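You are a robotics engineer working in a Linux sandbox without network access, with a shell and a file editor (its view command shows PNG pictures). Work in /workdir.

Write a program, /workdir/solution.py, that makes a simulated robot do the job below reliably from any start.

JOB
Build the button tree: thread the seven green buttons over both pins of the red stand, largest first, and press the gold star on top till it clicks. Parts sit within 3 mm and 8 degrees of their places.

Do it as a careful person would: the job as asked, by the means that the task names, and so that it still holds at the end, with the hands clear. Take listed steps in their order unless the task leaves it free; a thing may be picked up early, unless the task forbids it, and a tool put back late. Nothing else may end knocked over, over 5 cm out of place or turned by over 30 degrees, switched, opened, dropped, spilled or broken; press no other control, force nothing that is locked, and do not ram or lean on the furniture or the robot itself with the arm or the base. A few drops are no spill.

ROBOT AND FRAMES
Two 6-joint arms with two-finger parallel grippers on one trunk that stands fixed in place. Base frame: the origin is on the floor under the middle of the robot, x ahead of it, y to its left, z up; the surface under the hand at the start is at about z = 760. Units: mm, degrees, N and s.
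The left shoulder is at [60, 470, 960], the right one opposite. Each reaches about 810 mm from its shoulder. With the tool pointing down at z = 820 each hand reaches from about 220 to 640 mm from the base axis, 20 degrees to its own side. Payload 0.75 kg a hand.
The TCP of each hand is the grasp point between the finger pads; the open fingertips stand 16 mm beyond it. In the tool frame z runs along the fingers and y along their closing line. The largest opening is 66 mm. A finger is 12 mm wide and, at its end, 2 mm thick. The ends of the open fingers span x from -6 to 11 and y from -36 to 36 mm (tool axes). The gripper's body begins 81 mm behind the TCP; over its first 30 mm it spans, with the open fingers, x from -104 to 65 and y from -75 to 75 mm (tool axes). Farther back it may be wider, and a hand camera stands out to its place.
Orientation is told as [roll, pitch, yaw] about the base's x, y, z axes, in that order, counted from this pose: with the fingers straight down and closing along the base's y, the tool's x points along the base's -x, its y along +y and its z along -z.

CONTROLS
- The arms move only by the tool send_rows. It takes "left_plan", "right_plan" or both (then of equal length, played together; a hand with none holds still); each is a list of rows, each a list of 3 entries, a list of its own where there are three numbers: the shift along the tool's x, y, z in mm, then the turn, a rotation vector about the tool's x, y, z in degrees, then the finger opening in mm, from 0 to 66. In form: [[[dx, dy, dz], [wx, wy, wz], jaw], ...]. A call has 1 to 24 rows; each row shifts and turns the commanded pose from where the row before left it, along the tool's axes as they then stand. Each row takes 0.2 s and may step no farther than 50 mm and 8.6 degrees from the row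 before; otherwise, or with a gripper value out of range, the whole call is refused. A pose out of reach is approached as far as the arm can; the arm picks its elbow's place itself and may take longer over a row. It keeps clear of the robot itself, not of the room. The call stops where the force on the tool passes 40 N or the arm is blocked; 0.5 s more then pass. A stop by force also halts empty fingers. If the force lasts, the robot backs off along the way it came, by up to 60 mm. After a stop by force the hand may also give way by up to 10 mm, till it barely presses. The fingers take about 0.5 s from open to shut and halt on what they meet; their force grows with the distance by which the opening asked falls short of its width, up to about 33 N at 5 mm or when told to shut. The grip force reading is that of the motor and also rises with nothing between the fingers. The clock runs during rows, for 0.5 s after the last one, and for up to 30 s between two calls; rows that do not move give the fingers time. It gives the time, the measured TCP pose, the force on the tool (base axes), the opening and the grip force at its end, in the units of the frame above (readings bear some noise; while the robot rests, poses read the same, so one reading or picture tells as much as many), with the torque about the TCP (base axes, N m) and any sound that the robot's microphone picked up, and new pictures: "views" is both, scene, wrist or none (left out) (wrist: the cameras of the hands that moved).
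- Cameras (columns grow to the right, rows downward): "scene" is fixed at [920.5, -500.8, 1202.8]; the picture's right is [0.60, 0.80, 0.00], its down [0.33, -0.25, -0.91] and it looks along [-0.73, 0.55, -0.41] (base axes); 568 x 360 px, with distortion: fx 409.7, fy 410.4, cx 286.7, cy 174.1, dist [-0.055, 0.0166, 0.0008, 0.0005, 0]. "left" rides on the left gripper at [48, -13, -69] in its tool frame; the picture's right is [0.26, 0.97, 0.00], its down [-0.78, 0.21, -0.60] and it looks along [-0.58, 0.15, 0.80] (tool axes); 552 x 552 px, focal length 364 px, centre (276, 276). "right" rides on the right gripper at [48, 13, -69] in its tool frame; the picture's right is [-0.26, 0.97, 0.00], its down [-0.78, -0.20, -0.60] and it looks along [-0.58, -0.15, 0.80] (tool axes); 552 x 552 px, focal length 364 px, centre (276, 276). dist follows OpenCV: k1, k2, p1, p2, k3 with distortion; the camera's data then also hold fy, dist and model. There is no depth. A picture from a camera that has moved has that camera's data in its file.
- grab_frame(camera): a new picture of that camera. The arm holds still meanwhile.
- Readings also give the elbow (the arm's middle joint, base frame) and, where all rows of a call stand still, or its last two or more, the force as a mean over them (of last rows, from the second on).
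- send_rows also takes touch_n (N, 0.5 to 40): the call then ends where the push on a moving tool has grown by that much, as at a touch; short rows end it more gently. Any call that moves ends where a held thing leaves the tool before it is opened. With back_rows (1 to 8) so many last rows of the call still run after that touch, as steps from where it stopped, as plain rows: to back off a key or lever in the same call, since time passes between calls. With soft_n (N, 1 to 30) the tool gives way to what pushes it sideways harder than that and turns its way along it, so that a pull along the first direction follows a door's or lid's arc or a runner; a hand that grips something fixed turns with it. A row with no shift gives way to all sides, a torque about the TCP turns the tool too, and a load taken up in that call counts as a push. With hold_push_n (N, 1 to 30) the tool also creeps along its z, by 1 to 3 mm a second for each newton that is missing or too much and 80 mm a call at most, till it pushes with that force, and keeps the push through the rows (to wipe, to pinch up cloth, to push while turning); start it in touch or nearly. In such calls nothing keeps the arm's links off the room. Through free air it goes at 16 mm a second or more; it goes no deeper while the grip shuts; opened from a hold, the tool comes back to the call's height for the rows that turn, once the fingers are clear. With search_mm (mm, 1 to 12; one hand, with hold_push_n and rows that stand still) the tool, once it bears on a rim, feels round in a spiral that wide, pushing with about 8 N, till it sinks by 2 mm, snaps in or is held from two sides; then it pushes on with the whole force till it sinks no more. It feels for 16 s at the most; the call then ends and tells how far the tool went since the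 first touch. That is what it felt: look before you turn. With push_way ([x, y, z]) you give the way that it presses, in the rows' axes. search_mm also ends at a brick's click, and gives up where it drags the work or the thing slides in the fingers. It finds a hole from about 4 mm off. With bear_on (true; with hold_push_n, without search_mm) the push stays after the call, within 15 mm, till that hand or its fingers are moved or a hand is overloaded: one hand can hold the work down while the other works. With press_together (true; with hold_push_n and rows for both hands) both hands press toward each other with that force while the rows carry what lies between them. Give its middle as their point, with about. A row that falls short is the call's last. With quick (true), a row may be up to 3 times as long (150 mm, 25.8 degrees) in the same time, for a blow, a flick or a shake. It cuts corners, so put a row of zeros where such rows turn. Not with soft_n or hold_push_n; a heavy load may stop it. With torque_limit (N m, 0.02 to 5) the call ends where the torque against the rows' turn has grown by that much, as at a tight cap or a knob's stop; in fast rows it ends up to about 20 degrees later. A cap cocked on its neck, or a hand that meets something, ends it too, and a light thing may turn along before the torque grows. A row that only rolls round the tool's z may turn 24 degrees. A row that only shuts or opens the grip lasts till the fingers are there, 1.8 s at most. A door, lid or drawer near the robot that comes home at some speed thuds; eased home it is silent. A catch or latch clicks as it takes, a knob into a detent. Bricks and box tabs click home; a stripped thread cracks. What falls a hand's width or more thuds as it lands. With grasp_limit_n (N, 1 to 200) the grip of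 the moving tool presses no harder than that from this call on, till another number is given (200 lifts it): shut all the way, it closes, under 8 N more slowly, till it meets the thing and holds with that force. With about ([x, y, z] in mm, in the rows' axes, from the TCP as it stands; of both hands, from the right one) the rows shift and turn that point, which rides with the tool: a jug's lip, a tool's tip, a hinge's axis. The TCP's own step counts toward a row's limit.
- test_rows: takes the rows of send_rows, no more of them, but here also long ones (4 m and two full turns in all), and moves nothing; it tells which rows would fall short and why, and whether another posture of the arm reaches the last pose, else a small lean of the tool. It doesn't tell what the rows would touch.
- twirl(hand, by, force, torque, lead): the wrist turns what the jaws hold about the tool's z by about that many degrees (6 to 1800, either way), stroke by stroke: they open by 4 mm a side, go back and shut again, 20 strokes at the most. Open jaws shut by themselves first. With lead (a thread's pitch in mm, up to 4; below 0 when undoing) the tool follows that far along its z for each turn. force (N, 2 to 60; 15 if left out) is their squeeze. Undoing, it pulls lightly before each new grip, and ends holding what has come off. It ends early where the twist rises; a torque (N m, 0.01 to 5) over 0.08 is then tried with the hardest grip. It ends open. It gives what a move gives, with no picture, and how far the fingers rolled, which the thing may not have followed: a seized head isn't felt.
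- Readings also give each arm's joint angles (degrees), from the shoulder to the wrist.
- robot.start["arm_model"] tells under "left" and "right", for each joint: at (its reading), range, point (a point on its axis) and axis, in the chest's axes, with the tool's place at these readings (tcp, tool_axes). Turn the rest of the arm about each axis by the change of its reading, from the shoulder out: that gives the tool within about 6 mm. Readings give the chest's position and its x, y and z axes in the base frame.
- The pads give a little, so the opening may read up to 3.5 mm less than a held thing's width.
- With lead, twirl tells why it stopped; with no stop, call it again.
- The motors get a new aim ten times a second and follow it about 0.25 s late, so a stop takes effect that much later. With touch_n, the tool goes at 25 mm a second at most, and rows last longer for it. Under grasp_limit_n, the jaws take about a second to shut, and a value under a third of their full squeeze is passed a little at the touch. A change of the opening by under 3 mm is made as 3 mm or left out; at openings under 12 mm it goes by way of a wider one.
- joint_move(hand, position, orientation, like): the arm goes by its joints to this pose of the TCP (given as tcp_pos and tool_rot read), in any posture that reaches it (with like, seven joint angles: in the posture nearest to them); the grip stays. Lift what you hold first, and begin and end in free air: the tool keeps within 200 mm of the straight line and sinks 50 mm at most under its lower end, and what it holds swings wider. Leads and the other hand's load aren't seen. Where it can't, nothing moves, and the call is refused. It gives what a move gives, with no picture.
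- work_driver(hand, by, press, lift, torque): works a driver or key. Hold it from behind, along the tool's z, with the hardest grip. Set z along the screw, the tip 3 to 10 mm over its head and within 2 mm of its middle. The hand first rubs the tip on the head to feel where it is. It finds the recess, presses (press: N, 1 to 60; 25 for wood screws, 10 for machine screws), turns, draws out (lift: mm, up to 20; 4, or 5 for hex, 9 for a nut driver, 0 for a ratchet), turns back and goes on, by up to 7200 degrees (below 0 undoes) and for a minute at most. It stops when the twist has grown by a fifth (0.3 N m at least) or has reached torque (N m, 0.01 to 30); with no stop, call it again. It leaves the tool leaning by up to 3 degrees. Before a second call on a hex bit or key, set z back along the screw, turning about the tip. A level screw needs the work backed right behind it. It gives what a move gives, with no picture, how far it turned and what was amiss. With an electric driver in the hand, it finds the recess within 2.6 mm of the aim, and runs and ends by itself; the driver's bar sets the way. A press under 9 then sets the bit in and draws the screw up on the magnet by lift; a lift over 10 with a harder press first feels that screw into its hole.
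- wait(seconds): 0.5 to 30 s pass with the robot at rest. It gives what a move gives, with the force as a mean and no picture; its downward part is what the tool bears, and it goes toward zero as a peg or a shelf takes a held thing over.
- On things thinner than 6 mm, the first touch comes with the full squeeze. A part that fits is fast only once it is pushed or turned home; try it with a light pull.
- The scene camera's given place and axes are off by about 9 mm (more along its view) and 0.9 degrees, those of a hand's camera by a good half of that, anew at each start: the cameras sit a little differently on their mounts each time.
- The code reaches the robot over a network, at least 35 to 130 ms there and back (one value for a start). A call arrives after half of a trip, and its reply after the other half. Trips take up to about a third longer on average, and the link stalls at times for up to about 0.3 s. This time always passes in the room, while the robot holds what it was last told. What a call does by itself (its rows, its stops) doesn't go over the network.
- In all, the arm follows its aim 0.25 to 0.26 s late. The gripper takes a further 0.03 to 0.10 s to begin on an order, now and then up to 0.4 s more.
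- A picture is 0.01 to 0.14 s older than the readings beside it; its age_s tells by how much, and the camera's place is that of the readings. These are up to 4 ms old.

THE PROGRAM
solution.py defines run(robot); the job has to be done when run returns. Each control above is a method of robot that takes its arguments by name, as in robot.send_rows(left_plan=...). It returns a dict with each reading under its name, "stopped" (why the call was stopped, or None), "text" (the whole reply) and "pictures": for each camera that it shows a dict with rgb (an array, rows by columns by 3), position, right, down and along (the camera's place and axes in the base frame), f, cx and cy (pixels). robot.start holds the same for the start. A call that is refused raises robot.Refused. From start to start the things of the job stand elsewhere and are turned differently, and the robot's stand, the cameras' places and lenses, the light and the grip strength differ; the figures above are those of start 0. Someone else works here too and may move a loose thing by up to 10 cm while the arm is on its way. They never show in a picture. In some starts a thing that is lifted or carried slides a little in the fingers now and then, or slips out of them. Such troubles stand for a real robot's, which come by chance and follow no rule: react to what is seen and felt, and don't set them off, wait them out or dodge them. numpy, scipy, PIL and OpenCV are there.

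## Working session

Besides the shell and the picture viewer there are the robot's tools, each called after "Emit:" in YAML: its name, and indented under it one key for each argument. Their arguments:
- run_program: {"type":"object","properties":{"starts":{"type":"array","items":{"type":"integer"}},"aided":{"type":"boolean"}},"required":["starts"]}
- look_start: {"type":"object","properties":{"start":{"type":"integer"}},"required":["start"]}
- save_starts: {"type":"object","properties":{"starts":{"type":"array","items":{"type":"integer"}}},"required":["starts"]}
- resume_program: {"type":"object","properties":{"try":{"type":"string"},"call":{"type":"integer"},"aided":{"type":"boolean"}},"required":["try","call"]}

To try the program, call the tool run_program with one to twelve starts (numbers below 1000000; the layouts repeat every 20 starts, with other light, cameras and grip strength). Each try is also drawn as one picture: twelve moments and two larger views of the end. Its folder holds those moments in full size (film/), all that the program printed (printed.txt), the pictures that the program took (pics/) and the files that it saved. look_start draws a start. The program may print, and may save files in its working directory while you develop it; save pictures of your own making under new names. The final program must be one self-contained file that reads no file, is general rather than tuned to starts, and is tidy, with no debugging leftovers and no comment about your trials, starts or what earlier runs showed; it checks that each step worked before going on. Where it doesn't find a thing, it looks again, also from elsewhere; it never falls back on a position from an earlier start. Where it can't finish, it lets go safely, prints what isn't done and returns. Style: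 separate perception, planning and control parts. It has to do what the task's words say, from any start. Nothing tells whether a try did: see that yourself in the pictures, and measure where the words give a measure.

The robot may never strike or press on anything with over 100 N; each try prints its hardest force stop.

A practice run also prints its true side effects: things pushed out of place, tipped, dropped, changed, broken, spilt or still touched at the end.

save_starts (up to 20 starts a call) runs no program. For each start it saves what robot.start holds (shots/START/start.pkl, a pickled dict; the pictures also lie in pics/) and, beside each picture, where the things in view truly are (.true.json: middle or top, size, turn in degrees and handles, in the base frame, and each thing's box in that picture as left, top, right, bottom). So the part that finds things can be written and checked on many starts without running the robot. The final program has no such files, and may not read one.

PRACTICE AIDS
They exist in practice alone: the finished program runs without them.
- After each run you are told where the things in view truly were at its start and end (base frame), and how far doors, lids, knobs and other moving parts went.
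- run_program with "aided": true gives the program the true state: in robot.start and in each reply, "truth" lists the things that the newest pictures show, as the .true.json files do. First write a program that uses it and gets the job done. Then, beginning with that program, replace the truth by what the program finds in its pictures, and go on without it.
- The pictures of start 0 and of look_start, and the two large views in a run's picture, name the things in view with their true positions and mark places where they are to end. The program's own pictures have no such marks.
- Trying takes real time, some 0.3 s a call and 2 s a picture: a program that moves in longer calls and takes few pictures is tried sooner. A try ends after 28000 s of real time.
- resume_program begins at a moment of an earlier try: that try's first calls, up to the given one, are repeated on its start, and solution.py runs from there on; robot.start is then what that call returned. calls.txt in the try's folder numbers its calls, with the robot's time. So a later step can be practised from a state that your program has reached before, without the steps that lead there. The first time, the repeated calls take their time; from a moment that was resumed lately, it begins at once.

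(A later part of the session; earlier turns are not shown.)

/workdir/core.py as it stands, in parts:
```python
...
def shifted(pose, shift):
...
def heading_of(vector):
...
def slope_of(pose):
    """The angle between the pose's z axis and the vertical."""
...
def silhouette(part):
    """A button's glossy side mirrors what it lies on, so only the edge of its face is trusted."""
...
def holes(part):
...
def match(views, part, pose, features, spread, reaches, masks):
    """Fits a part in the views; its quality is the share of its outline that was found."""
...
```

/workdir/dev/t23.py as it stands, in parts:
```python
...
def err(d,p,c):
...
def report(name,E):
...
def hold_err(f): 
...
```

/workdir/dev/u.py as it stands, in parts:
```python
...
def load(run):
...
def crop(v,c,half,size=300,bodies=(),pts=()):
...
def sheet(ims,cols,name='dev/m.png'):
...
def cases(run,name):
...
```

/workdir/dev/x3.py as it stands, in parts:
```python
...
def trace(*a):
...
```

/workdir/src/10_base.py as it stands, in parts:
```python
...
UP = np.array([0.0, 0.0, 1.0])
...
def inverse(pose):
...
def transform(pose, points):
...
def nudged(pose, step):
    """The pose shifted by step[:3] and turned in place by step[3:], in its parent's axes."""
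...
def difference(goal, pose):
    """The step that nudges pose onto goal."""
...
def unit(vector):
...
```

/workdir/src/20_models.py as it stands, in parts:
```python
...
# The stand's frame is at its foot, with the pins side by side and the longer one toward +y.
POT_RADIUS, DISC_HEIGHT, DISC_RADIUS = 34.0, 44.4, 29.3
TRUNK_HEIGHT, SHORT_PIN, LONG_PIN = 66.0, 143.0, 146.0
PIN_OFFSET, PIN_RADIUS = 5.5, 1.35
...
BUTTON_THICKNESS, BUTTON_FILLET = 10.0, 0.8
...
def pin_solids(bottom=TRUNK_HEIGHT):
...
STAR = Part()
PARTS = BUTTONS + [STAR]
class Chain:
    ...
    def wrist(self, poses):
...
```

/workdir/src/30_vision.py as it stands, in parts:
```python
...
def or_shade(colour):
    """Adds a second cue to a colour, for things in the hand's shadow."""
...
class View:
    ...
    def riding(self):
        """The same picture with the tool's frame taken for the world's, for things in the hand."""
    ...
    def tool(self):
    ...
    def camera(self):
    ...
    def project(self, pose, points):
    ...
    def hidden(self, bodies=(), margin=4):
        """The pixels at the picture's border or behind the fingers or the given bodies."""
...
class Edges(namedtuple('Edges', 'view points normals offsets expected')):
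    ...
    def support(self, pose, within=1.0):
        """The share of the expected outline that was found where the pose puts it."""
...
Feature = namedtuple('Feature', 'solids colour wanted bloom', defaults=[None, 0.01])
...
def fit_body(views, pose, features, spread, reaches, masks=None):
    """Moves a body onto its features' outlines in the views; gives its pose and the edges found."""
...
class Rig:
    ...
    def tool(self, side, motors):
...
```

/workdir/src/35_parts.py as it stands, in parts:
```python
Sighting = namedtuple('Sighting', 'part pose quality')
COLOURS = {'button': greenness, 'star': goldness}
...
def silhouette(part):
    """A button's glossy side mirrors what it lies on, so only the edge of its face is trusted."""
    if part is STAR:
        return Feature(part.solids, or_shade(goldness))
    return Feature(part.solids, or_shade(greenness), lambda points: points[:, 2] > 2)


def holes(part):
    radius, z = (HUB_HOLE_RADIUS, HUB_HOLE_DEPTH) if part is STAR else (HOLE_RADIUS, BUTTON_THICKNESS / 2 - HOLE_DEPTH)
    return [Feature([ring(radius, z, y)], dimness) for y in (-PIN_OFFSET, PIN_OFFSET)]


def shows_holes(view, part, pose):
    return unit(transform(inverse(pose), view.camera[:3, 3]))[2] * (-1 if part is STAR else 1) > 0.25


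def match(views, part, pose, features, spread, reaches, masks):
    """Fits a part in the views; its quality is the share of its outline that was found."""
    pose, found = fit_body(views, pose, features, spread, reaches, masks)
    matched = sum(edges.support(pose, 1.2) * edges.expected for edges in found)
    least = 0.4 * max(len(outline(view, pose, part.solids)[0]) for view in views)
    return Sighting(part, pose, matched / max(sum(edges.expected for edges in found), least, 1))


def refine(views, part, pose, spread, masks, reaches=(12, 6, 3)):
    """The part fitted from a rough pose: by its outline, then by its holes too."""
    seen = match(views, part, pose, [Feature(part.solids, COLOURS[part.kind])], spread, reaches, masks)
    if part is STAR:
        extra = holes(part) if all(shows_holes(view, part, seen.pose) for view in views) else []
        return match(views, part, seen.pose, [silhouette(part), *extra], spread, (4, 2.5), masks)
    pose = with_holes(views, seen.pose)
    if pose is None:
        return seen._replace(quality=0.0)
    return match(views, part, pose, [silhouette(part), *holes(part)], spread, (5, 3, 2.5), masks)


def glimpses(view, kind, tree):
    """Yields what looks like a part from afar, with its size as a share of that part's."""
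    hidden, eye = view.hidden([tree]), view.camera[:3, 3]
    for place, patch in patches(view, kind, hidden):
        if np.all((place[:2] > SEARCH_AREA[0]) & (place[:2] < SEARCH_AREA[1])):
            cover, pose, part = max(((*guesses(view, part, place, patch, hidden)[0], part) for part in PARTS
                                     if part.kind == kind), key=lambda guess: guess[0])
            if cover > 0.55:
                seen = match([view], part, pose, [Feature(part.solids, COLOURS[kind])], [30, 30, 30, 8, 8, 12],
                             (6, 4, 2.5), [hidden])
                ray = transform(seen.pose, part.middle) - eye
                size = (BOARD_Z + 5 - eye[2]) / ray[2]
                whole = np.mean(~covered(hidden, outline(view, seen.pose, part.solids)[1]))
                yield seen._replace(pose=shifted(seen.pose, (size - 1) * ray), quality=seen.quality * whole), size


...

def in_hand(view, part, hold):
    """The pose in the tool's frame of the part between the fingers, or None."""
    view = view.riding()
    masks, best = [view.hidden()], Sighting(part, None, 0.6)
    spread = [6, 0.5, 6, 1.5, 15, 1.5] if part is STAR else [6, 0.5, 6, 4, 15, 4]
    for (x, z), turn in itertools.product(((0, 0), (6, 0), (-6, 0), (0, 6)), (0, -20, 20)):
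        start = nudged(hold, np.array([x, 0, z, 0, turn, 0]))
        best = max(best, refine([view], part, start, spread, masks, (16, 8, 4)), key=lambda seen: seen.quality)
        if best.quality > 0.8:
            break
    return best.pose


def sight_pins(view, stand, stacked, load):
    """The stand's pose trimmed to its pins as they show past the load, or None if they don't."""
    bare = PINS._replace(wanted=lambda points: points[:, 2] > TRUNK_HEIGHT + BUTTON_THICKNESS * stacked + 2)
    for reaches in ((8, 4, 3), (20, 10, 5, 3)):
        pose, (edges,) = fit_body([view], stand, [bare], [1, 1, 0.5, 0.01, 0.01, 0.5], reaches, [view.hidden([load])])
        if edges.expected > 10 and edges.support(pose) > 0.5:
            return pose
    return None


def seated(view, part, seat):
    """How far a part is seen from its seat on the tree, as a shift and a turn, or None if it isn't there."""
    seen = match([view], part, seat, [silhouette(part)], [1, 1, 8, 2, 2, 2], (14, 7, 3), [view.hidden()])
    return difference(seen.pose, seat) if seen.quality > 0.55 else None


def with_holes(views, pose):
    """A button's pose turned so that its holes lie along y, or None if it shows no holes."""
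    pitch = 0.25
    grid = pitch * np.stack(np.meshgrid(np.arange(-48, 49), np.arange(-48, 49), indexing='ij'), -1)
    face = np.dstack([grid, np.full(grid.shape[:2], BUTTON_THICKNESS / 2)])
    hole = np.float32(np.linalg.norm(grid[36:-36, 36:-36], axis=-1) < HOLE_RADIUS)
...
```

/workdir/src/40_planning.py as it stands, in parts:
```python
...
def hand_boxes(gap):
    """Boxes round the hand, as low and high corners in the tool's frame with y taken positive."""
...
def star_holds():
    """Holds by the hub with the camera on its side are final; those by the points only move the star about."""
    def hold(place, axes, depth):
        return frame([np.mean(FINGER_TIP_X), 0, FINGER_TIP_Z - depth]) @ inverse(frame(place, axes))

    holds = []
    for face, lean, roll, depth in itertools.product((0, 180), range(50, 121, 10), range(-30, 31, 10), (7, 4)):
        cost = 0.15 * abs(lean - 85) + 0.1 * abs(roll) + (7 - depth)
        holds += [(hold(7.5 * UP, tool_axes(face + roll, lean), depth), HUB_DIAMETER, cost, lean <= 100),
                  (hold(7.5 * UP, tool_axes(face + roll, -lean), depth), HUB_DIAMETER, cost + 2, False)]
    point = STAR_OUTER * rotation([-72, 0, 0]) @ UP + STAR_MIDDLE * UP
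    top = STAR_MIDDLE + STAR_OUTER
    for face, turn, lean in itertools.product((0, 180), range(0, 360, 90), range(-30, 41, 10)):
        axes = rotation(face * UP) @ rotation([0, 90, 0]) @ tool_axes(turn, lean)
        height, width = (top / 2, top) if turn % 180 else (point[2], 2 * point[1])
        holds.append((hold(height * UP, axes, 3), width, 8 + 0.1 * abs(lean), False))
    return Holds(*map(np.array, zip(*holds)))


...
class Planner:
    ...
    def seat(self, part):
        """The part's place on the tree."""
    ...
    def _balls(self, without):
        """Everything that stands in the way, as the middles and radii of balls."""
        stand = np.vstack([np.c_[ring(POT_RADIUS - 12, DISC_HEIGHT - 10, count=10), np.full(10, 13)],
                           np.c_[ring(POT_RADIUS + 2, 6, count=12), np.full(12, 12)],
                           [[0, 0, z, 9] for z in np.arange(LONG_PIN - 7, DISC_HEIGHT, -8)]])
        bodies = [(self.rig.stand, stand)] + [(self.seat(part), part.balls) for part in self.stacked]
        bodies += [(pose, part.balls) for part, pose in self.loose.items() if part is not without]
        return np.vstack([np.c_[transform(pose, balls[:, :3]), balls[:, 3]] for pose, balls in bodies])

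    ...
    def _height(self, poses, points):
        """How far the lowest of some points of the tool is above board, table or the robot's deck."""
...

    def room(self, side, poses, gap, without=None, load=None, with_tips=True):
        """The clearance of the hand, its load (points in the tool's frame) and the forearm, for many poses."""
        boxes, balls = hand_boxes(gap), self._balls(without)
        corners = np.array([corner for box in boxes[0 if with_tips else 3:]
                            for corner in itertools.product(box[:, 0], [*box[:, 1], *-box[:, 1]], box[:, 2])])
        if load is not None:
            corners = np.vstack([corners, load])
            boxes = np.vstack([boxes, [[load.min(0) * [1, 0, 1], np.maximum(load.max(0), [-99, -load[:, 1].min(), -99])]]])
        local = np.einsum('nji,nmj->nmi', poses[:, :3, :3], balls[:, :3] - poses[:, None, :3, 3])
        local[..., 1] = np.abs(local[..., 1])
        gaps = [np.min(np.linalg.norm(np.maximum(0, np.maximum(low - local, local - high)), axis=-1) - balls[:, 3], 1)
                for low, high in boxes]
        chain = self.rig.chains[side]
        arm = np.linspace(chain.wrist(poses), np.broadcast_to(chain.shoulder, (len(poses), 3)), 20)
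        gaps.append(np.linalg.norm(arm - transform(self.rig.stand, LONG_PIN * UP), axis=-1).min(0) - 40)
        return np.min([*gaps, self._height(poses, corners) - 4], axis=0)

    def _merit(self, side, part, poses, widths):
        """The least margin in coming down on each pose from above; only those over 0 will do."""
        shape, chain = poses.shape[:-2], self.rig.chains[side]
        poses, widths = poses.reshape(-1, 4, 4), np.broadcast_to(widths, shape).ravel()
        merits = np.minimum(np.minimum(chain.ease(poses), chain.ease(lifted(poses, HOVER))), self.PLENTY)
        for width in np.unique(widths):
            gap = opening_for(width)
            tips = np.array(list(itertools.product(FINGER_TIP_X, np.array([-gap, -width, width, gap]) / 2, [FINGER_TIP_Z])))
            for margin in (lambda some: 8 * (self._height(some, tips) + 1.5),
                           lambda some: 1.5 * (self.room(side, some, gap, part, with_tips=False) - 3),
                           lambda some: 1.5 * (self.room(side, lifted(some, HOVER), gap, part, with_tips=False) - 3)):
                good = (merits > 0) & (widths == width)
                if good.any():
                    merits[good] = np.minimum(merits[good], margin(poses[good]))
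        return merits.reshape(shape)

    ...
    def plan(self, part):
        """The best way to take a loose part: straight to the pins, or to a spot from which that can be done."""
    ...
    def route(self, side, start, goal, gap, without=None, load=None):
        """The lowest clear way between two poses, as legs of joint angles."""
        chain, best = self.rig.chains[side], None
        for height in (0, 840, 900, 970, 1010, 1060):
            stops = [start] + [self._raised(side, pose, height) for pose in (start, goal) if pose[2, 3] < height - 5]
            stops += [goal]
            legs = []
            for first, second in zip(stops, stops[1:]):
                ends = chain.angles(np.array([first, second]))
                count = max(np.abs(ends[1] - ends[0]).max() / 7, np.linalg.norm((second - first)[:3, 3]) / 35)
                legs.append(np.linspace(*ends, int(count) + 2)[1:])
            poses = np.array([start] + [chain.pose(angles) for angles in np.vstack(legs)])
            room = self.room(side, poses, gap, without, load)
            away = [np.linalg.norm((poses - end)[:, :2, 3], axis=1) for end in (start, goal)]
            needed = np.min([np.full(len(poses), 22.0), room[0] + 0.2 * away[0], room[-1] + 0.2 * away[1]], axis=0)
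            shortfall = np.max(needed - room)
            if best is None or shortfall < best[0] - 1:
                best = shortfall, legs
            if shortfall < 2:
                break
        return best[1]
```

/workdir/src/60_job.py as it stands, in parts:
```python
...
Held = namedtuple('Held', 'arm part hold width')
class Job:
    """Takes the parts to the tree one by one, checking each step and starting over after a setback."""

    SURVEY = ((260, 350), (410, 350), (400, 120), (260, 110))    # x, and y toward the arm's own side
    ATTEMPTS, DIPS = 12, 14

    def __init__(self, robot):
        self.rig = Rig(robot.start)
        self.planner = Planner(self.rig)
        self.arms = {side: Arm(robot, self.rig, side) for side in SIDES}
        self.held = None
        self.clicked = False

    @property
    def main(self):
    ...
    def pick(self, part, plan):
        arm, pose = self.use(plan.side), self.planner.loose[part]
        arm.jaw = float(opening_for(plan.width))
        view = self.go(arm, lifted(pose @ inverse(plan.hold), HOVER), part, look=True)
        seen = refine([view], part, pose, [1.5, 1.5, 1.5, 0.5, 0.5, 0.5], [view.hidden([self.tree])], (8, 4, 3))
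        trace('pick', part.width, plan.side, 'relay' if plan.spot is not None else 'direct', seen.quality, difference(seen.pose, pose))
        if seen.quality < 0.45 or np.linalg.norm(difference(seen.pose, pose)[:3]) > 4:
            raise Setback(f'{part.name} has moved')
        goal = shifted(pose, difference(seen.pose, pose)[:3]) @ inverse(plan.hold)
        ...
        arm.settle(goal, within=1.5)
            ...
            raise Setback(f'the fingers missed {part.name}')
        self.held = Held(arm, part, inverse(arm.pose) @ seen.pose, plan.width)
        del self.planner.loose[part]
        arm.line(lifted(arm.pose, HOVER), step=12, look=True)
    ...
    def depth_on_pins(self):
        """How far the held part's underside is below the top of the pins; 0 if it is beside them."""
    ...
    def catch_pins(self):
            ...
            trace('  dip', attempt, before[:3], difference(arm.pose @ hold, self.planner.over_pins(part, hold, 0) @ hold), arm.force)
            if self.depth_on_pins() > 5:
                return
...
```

```bash
cd /workdir && grep -h -A14 "pick 24" runs/012_start*/trace.txt | grep -E "dip|seated" | cut -c1-110; cat > dev/t24.py <<'E'
from t23 import *
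def H(h):
    v=h['view'].riding(); p=h['part']; P=shifted(h['pose'],[0,-h['pose'][1,3]*(p is not STAR),0])
    return match([v],p,P,[silhouette(p)._replace(bloom=1.)]+[x._replace(bloom=1.) for x in holes(p)],[.5,.5,.5,1,1,2],(8,5,3,2.5),[v.hidden()]).pose
HE=np.array(hold_err(H))
def stand_err(f,name):
    E=[]; last=None; bad=0; Z=[]
    for run,d,h,c,yaw,s in D:
        if run!=last: S=d['view'].rig.stand; last=run
        N=f(d,S)
        if N is None: bad+=1
        else: Z.append(N[2,3]-S[2,3]); S=shifted(N,[0,0,S[2,3]-N[2,3]])
        E.append(err(d,S[:3,3],s) if s is not None else [np.nan]*3)
    report(name+' %d z%.1f'%(bad,np.mean(Z)),E); report('   total',HE-np.array(E))
stand_err(lambda d,S:S,'none')
for b,xy,z,yaw in ((.01,1,.5,.5),(1,1,.5,.5),(1,.5,1,.5),(1,.3,1,.3),(1,.2,1,.3),(1,.1,1,.1)):
    def f(d,S):
        v=d['view']; bot=TRUNK_HEIGHT+10*d['stacked']
        F=Feature(pin_solids(bot),goldness,lambda p:p[:,2]>bot+2,b)
        pose,(e,)=fit_body([v],S,[F],[xy,xy,z,.01,.01,yaw],(8,4,3),[v.hidden([(d['load'],d['part'].solids)])])
        return pose if e.expected>10 and e.support(pose)>.5 else None
    stand_err(f,str((b,xy,z)))
E
python3 dev/t24.py
```

```text
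196   dip 0 [ 0.6 -0.2 -0.2] [ 1.   0.3 -4.8 -1.3 -0.2 -0. ] [-2.  -5.6  6.6]
203   dip 1 [-0.2  0.7  0.4] [-0.2 -0.1 -5.3 -1.3  0.3  0. ] [-2.2 -6.1  6.6]
205   seated [ 3.9 -0.7  3.6 -0.4  1.6 -1.5]
217   seated [ 1.  -0.2  2.  -0.4  0.5 -4.4]
223   dip 0 [-0.8  0.  -0.2] [-1.1  0.8 -7.  -1.1  0.1  0.4] [-2.7 -7.8  7. ]
225   seated [ 0.3 -0.2  2.6  0.4  1.4  3.1]
236   seated [ 0.3 -0.1  1.9 -0.1  0.3  2.6]
214   dip 0 [ 0.4 -0.5 -0.7] [ 1.   0.5 -6.4  1.4 -0.2 -0.3] [-2.5  3.9  8. ]
216   seated [ 2.2  0.2  2.6 -0.  -1.2 -0.1]
228   seated [ 1.   0.2  2.3  0.2  0.4 -0.4]
196   dip 0 [0.2 0.3 0.8] [ 0.6  0.8 -7.  -1.3  0.1  0.1] [-5.2 -7.3  6.3]
198   seated [ 2.  -0.8  2.6 -0.7 -0.9  2.4]
210   seated [ 0.3 -0.1  1.9 -0.1  0.3 -2.4]
239   dip 0 [ 0.2 -0.8  0. ] [ 0.1 -0.8 -7.   1.3  0.  -0.3] [-1.4  5.   4.5]
241   seated [ 0.7 -0.2  2.9 -0.7  3.1  0.2]
253   seated [ 0.9  0.6  2.   0.2  0.3 -0.8]
177   dip 0 [ 0.1 -0.  -0.3] [-1.1 -0.7 -8.9  1.3  0.4 -0.3] [-0.4  3.1  3.9]
179   seated [-0.5  0.3  1.3  0.6 -2.4  3.5]
193   seated None
none 0 z0.0                  big [ 0.07 -0.02  0.  ] ± [0.48 0.31 0.  ] small [1.03 0.16 0.  ] ± [0.73 0.67 0.  ] star [ 0.96 -0.83  0.  ] ± [0.63 0.46 0.  ] max 2.2
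   total                     big [-0.13 -0.12  1.13] ± [0.98 0.54 0.69] small [-1.12 -0.31  0.98] ± [0.84 0.84 0.57] star [-1.54  0.87  1.02] ± [0.99 0.95 0.74] max 3.4
(0.01, 1, 0.5) 3 z0.1        big [-0.95 -0.29  0.  ] ± [0.49 0.28 0.  ] small [-0.16  0.03  0.  ] ± [0.5  0.35 0.  ] star [-1.12  0.06  0.  ] ± [0.28 0.47 0.  ] max 2.0
   total                     big [0.88 0.15 1.13] ± [0.8  0.37 0.69] small [ 0.07 -0.18  0.98] ± [0.58 0.48 0.57] star [ 0.54 -0.02  1.02] ± [0.96 0.56 0.74] max 2.9
(1, 1, 0.5) 4 z-0.0          big [-0.49 -0.18  0.  ] ± [0.38 0.33 0.  ] small [-0.11  0.03  0.  ] ± [0.49 0.36 0.  ] star [-1.04  0.08  0.  ] ± [0.47 0.46 0.  ] max 1.6
   total                     big [0.43 0.04 1.13] ± [0.83 0.42 0.69] small [ 0.03 -0.18  0.98] ± [0.56 0.49 0.57] star [ 0.45 -0.04  1.02] ± [1.02 0.57 0.74] max 2.2
(1, 0.5, 1) 4 z-0.1          big [-0.26 -0.14  0.  ] ± [0.3  0.31 0.  ] small [0.06 0.06 0.  ] ± [0.43 0.35 0.  ] star [-0.73  0.11  0.  ] ± [0.46 0.45 0.  ] max 1.5
   total                     big [0.2  0.01 1.13] ± [0.84 0.41 0.69] small [-0.15 -0.21  0.98] ± [0.57 0.47 0.57] star [ 0.15 -0.07  1.02] ± [0.96 0.57 0.74] max 2.1
(1, 0.3, 1) 3 z-0.2          big [-0.21 -0.17  0.  ] ± [0.35 0.27 0.  ] small [0.25 0.09 0.  ] ± [0.49 0.35 0.  ] star [-0.27  0.15  0.  ] ± [0.44 0.44 0.  ] max 1.2
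   total                     big [0.15 0.04 1.13] ± [0.83 0.34 0.69] small [-0.34 -0.24  0.98] ± [0.64 0.47 0.57] star [-0.31 -0.11  1.02] ± [0.95 0.55 0.74] max 2.0
(1, 0.2, 1) 4 z-0.3          big [-0.08 -0.15  0.  ] ± [0.39 0.27 0.  ] small [0.54 0.14 0.  ] ± [0.58 0.35 0.  ] star [ 0.26 -0.06  0.  ] ± [0.31 0.19 0.  ] max 1.7
   total                     big [0.02 0.01 1.13] ± [0.87 0.35 0.69] small [-0.63 -0.28  0.98] ± [0.71 0.47 0.57] star [-0.85  0.1   1.02] ± [0.95 0.68 0.74] max 2.5
(1, 0.1, 1) 8 z-0.4          big [ 0.01 -0.09  0.  ] ± [0.46 0.28 0.  ] small [0.83 0.27 0.  ] ± [0.67 0.48 0.  ] star [ 0.84 -0.32  0.  ] ± [0.26 0.46 0.  ] max 2.0
   total                     big [-0.07 -0.04  1.13] ± [0.92 0.42 0.69] small [-0.91 -0.42  0.98] ± [0.75 0.6  0.57] star [-1.42  0.36  1.02] ± [0.98 0.92 0.74] max 3.5
```

```bash
cd /workdir && cat > dev/ed.py <<'E'
def sub(f,a,b):
    s=open(f).read(); assert s.count(a)>=1,(f,a); open(f,'w').write(s.replace(a,b))
def cut(f,a,b,new):
    s=open(f).read(); i=s.index(a); j=s.index(b,i) if b else len(s); open(f,'w').write(s[:i]+new+s[j:])
BASE,MOD,VIS,PAR,PLA,CON,JOB=['/workdir/src/'+n for n in ('10_base.py','20_models.py','30_vision.py','35_parts.py','40_planning.py','50_control.py','60_job.py')]
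E
cd dev && python3 - <<'E'
from ed import *
sub(MOD,"34.0, 44.4, 29.3","34.0, 43.5, 29.3"); sub(MOD,"66.0, 143.0, 146.0","66.0, 142.0, 145.0")
sub(PAR,"return Feature(part.solids, or_shade(goldness))","return Feature(part.solids, or_shade(goldness), bloom=0.5)")
sub(PAR,"lambda points: points[:, 2] > 2)","lambda points: points[:, 2] > 2, bloom=0.7)")
sub(PAR,"dimness) for y in","dimness, bloom=0.7) for y in")
cut(PAR,"def shows_holes","def match",'''def shows_holes(view, part, pose):
    return unit(transform(inverse(pose), view.camera[:3, 3]))[2] * (-1 if part is STAR else 1) > 0.2


def marks(views, part, pose):
    """The features that tell a part's pose best in these views."""
    if all(shows_holes(view, part, pose) for view in views):
        return [silhouette(part), *holes(part)]
    return [Feature(part.solids, or_shade(COLOURS[part.kind]), bloom=0.7)]


''')
cut(PAR,"def refine(","def glimpses",'''def refine(views, part, pose, spread, masks, reaches=(12, 6, 3)):
    """The part fitted from a rough pose: by its outline, then by its holes too."""
    pose = match(views, part, pose, [Feature(part.solids, COLOURS[part.kind])], spread, reaches, masks).pose
    features = marks(views, part, pose)
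    if part is not STAR and len(features) > 1:
        pose = with_holes(views, pose)
        if pose is None:
            return Sighting(part, None, 0.0)
    return match(views, part, pose, features, spread, (5, 3, 2.5), masks)


''')
cut(PAR,"def in_hand(","def seated",'''def in_hand(view, part, hold):
    """The pose in the tool's frame of the part between the fingers, or None.

    One picture tells depth poorly, so the expected hold is kept to unless the part has slid.
    """
    view = view.riding()
    masks, spin = [view.hidden()], 4.0 if part is STAR else 1.0
    seen = match([view], part, hold, marks([view], part, hold), [0.5, 0.5, 0.5, spin, 1, 2], (8, 5, 3, 2.5), masks)
    change = difference(seen.pose, hold)
    if seen.quality > 0.7 and np.linalg.norm(change[:3]) < 1.8 and abs(change[4]) < 4:
        return seen.pose
    best = max(seen, Sighting(part, None, 0.6), key=lambda seen: seen.quality)
    for (x, z), turn in itertools.product(((0, 0), (6, 0), (-6, 0), (0, 6)), (0, -20, 20)):
        start = nudged(hold, np.array([x, 0, z, 0, turn, 0]))
        seen = refine([view], part, start, [4, 0.3, 4, 4, 15, 4], masks, (16, 8, 4))
        if seen.quality > best.quality - 0.03 and abs(seen.pose[1, 3] - hold[1, 3]) < 1.5:
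            best = seen
            if best.quality > 0.8:
                break
    return best.pose


def sight_pins(view, stand, stacked, load):
    """The stand's pose trimmed to its pins as they show past the load, or None if they don't."""
    bottom = TRUNK_HEIGHT + BUTTON_THICKNESS * stacked
    bare = Feature(pin_solids(bottom), goldness, lambda points: points[:, 2] > bottom + 2, bloom=1.0)
    for reaches, play in (((8, 4, 3), 0.45), ((20, 10, 5, 3), 1.5)):
        pose, (edges,) = fit_body([view], stand, [bare], [play, play, 1, 0.01, 0.01, 0.5], reaches, [view.hidden([load])])
        if edges.expected > 10 and edges.support(pose) > 0.5:
            return pose
    return None


''')
sub(PLA,"cost = 0.15 * abs(lean - 85)","cost = 0.15 * abs(lean - 80)"); sub(PLA,"cost, lean <= 100)","cost, lean <= 90)")
sub(PLA,"""        bodies = [(self.rig.stand, stand)] + [(self.seat(part), part.balls) for part in self.stacked]
""","""        bodies = [(self.rig.stand, stand)]
        bodies += [(self.seat(part), part.balls) for part in PARTS[:len(self.stacked) + 1] if part is not without]
""")
sub(PLA,'"""Everything that stands in the way, as the middles and radii of balls."""','"""What stands in the way, as middles and radii of balls; the next seat counts as taken."""')
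cut(PLA,"    def room(","    def _merit",'''    def clearances(self, side, poses, gap, without=None, load=None, with_tips=True):
        """From each obstacle, for many poses: of the hand, its load (points in the tool's frame) and the forearm."""
        boxes, balls = hand_boxes(gap), self._balls(without)
        corners = np.array([corner for box in boxes[0 if with_tips else 3:]
                            for corner in itertools.product(box[:, 0], [*box[:, 1], *-box[:, 1]], box[:, 2])])
        if load is not None:
            corners, folded = np.vstack([corners, load]), np.c_[load[:, 0], np.abs(load[:, 1]), load[:, 2]]
            boxes = np.vstack([boxes, [[folded.min(0) * [1, 0, 1], folded.max(0)]]])
        local = np.einsum('nji,nmj->nmi', poses[:, :3, :3], balls[:, :3] - poses[:, None, :3, 3])
        local[..., 1] = np.abs(local[..., 1])
        hand = np.min([np.linalg.norm(np.maximum(0, np.maximum(low - local, local - high)), axis=-1)
                       for low, high in boxes], axis=0) - balls[:, 3]
        chain = self.rig.chains[side]
        arm = np.linspace(chain.wrist(poses), np.broadcast_to(chain.shoulder, (len(poses), 3)), 20)
        forearm = np.linalg.norm(arm - transform(self.rig.stand, LONG_PIN * UP), axis=-1).min(0) - 40
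        return np.c_[hand, forearm, self._height(poses, corners) - 4]

    def room(self, side, poses, gap, without=None, with_tips=True):
        return self.clearances(side, poses, gap, without, with_tips=with_tips).min(1)

''')
cut(PLA,"            room = self.room(side, poses, gap, without, load)","            if best is None",'''            room = self.clearances(side, poses, gap, without, load)
            away = [np.linalg.norm((poses - end)[:, :2, 3], axis=1, keepdims=True) for end in (start, goal)]
            shortfall = np.max(np.minimum(room[0] + 0.2 * away[0], room[-1] + 0.2 * away[1]).clip(max=22) - room)
''')
sub(PLA,"        return best[1]\n","        if best[0] > 2: trace('ROUTE', best[0], start[:3, 3], goal[:3, 3], room[0].min(), room[-1].min())\n        return best[1]\n")
sub(JOB,"""        self.held = Held(arm, part, inverse(arm.pose) @ seen.pose, plan.width)
""","""        hold = inverse(arm.pose) @ seen.pose
        hold[1, 3] = plan.hold[1, 3]    # the fingers centre what they close on
        self.held = Held(arm, part, hold, plan.width)
""")
sub(JOB,"depth_on_pins() > 5","depth_on_pins() > self.CAUGHT")
sub(JOB,"    ATTEMPTS, DIPS = 12, 14\n","    ATTEMPTS, DIPS = 12, 14\n    CAUGHT = 4.4    # a part this far below the long pin's top has both pins in it\n")
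E
cd .. && dev/build.sh dev/x3.py && cat > dev/t25.py <<'E'
from u import *
core.trace=lambda *a:None
for run in sorted(glob.glob('runs/012_start*')):
    out=[]
    for h in cases(run,'in_hand'):
        p=h['part']; P=shifted(h['pose'],[0,-h['pose'][1,3],0]); t0=time.time(); r=in_hand(h['view'],p,P)
        if r is None or time.time()-t0>0.12 or np.linalg.norm(difference(r,P)[:3])>1.2: out.append('%d/%d %s %.1fs'%(h['n'],p.width,None if r is None else difference(r,P).round(1),time.time()-t0))
    print(run,*out,sep='\n   ')
E
python3 dev/t25.py;  python3 dev/t8.py 0 7 2>&1 | cut -c1-100 | grep -vE "q (0\.9|1\.0)"; python3 dev/t10.py 0 20 | sed 's/|.*| 24/ 24/' | tr '\n' ';'
```

```text
runs/012_start0
runs/012_start2
   54/52 [-0.2 -0.2  1.6 -2.6 -3.6 -7.3] 0.0s
   166/25 [ 0.4 -0.1  3.7  0.9 -0.4 -1.5] 0.1s
   217/24 [-1.8  0.2 -1.4 -7.   0.7  0.6] 0.1s
runs/012_start3
   56/52 [1.2 0.  2.6 0.1 0.6 1.5] 0.1s
   133/30 [-1.3 -0.4 -0.8  0.5 -1.  -2.9] 0.0s
   192/24 [-0.6 -1.   0.6  2.1 -2.3 -1.8] 0.0s
   193/24 [-0.4 -1.3  0.3 -0.2 -0.9 -0.3] 0.0s
   210/24 [-1.   0.8  0.3  4.9 -0.6  2.9] 0.0s
runs/012_start4
   51/52 [-1.5  0.1 -0.8  0.6 -2.   0.4] 0.0s
   82/46 [-0.3  0.2  0.7  0.3 -5.4  3.6] 0.5s
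runs/012_start5
   141/30 [-1.3  0.  -0.3 -0.8 -1.  -0.2] 0.0s
   234/24 [-0.5  0.  -3.2 -7.9  0.5  0.5] 0.1s
runs/012_start6
   85/46 [ 1.9 -0.  -0.4  1.5 -2.7 29.9] 0.5s
   156/25 [ 2.6 -0.  -4.6  9.8  0.5 25.1] 0.1s
   173/24 [-0.7 -0.6 -1.6 -4.9  0.5 -1.3] 0.0s
runs/008_start0 survey 2.0s
30 [-1. -1.  1.]
24 [ 2. -2. -6.] | [-0.2 -0.1 -0.3] tilt 99.1/99 yaw -0.0 q 0.88 1.5s
runs/008_start14 survey 2.0s
24 [-7.  3.  3.] | [-4.2 -2.2 -1.6] tilt 98.0/99 yaw -0.0 q 0.83 1.0s
runs/008_start17 survey 1.7s
24 [-2.  1.  3.] | [-0.8  1.1  0.8] tilt 98.6/99 yaw 0.2 q 0.87 1.0s
runs/008_start2 survey 2.2s
24 [-2.  1. -2.] | [-1.2  0.9 -0. ] tilt 112.0/112 yaw -0.2 q 0.76 1.3s
runs/008_start3 survey 2.1s
runs/008_start6 survey 1.4s
58 [ 2. -0.  0.] NOT LOCATED
24 [0. 1. 1.] | [0.1 0.3 1.4] tilt 86.0/85 yaw 1.1 q 0.84 1.2s
runs/008_start9 survey 1.7s
24 MISSING | [-2.2  2.6 -0.3] tilt 112.5/112 yaw 1.9 q 0.83 0.3s
 0 r  24: r80(20)(20) 22s; 1 r  24: r80(20)(20) 3s; 2 r  24: r120(20) r80(20)(20) 3s; 3 l  24: r70(20) l80(20)(20) 2s; 4 r  24: r80(20)(20) 2s; 5 l  24: r70(14) l80(20)(20) 3s; 6 l  24: l80(20)(20) 2s; 7 r  24: r90(20)(20) 2s; 8 r  24: r80(20)(20) 8s; 9 r  24: r120(6) r80(20)(20) 6s;10 l  24: r70(20) l80(20)(20) 3s;11 r  24: r80(20)(20) 1s;12 l  24: r80(20) l80(20)(20) 2s;13 r  24: r80(20)(20) 4s;14 l  24: r90(16) l80(20)(20) 2s;15 r  24: r80(20)(20) 2s;16 r  24: r90(19)(20) 3s;17 r  24: r90(20)(20) 8s;18 r  24: r80(18)(20) 15s;19 r  24: r70(6)(20) 2s;
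```

```bash
cd /workdir && cat > dev/t26.py <<'E'
from u import *
core.trace=lambda *a:None; ims=[]
for a in sys.argv[1:]:
    run,n=a.split(':'); run=glob.glob('runs/'+run)[0]
    for h in cases(run,'in_hand'):
        if h['n']==int(n):
            p=h['part']; P=shifted(h['pose'],[0,-h['pose'][1,3],0]); r=in_hand(h['view'],p,P); v=h['view'].riding(); R=P if r is None else r
            s=match([v],p,P,marks([v],p,P),[.5,.5,.5,1,1,2],(8,5,3,2.5),[v.hidden()])
            t=[t for t in h['truth'] or [] if (t['name']=='star topper' if p is STAR else t['name']=='jumbo button' and t['size'][0]==p.width)]
            W=h['view'].tool@R
            print(a,'lean',np.degrees(np.arccos(-P[2,2])).round(),'tight q',round(s.quality,2),difference(s.pose,P),'final',difference(R,P),'old',None if h['r'] is None else difference(h['r'],P),'tilt %.1f yaw %.1f'%(slope_of(W),heading_of(W[:3,1])),[(x['tilt'],x['yaw']) for x in t])
            ims.append(crop(v,v.project(R,[p.middle])[0],int(60+p.width*1.2),320,[(R,p.solids)]+[(R,x.solids) for x in holes(p)]))
sheet(ims,4)
E
python3 dev/t26.py 012_start2:54 012_start2:166 012_start3:56 012_start4:82 012_start6:85 012_start5:234 012_start3:192 012_start3:193
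```

```text
012_start2:54 lean 20.0 tight q 0.98 [-0.21 -0.23  1.6  -2.56 -3.57 -7.26] final [-0.21 -0.23  1.6  -2.56 -3.57 -7.26] old [-0.26 -0.22  1.7  -2.76 -3.56 -7.78] tilt 3.1 yaw 172.6 [(3, 173.0)]
012_start2:166 lean 21.0 tight q 0.89 [ 1.55 -0.57  1.48  0.63  0.72 -1.72] final [ 0.43 -0.12  3.73  0.89 -0.39 -1.53] old [ 0.49 -0.18  3.36  0.68 -0.9  -1.81] tilt 0.8 yaw 136.3 [(1, 136.0)]
012_start3:56 lean 25.0 tight q 1.0 [ 1.48 -0.05  1.92 -0.01  0.43  1.45] final [1.19 0.03 2.58 0.1  0.63 1.45] old [1.27 0.01 2.3  0.15 0.61 1.6 ] tilt 1.4 yaw 89.3 [(2, -90.0)]
012_start4:82 lean 9.0 tight q 0.9 [-0.32  0.19  0.71  0.3  -5.36  3.61] final [-0.32  0.19  0.71  0.3  -5.36  3.61] old [-1.84 -0.06  2.27 -0.35 -4.05 18.97] tilt 0.4 yaw 78.9 [(0, 79.0)]
012_start6:85 lean 7.0 tight q 0.64 [ 1.35  0.2   0.24 -0.37 -1.58  0.22] final [ 1.9  -0.04 -0.4   1.53 -2.73 29.86] old [ 1.84  0.01 -0.33  1.94 -2.78 30.88] tilt 2.6 yaw 59.8 [(2, -120.0)]
012_start5:234 lean 90.0 tight q 0.87 [-1.11  0.39 -1.77 -6.45 -0.34  0.95] final [-0.48  0.01 -3.15 -7.87  0.54  0.51] old [-0.53  0.03 -3.06 -7.88  0.52  0.53] tilt 99.6 yaw 14.1 [(100, -166.0)]
012_start3:192 lean 69.0 tight q 0.81 [-0.19 -1.07  0.22  0.4  -1.9  -2.95] final [-0.62 -1.01  0.6   2.07 -2.32 -1.78] old [-0.63 -1.12  0.82  0.5  -2.44 -2.91] tilt 87.8 yaw 4.5 [(90, -177.0)]
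012_start3:193 lean 66.0 tight q 0.81 [-0.12 -1.28 -0.06  0.09  0.35 -0.09] final [-0.37 -1.35  0.32 -0.17 -0.87 -0.3 ] old [-0.67 -1.55  0.7  -0.07 -0.82 -0.48] tilt 97.3 yaw 120.3 [(100, -61.0)]
```

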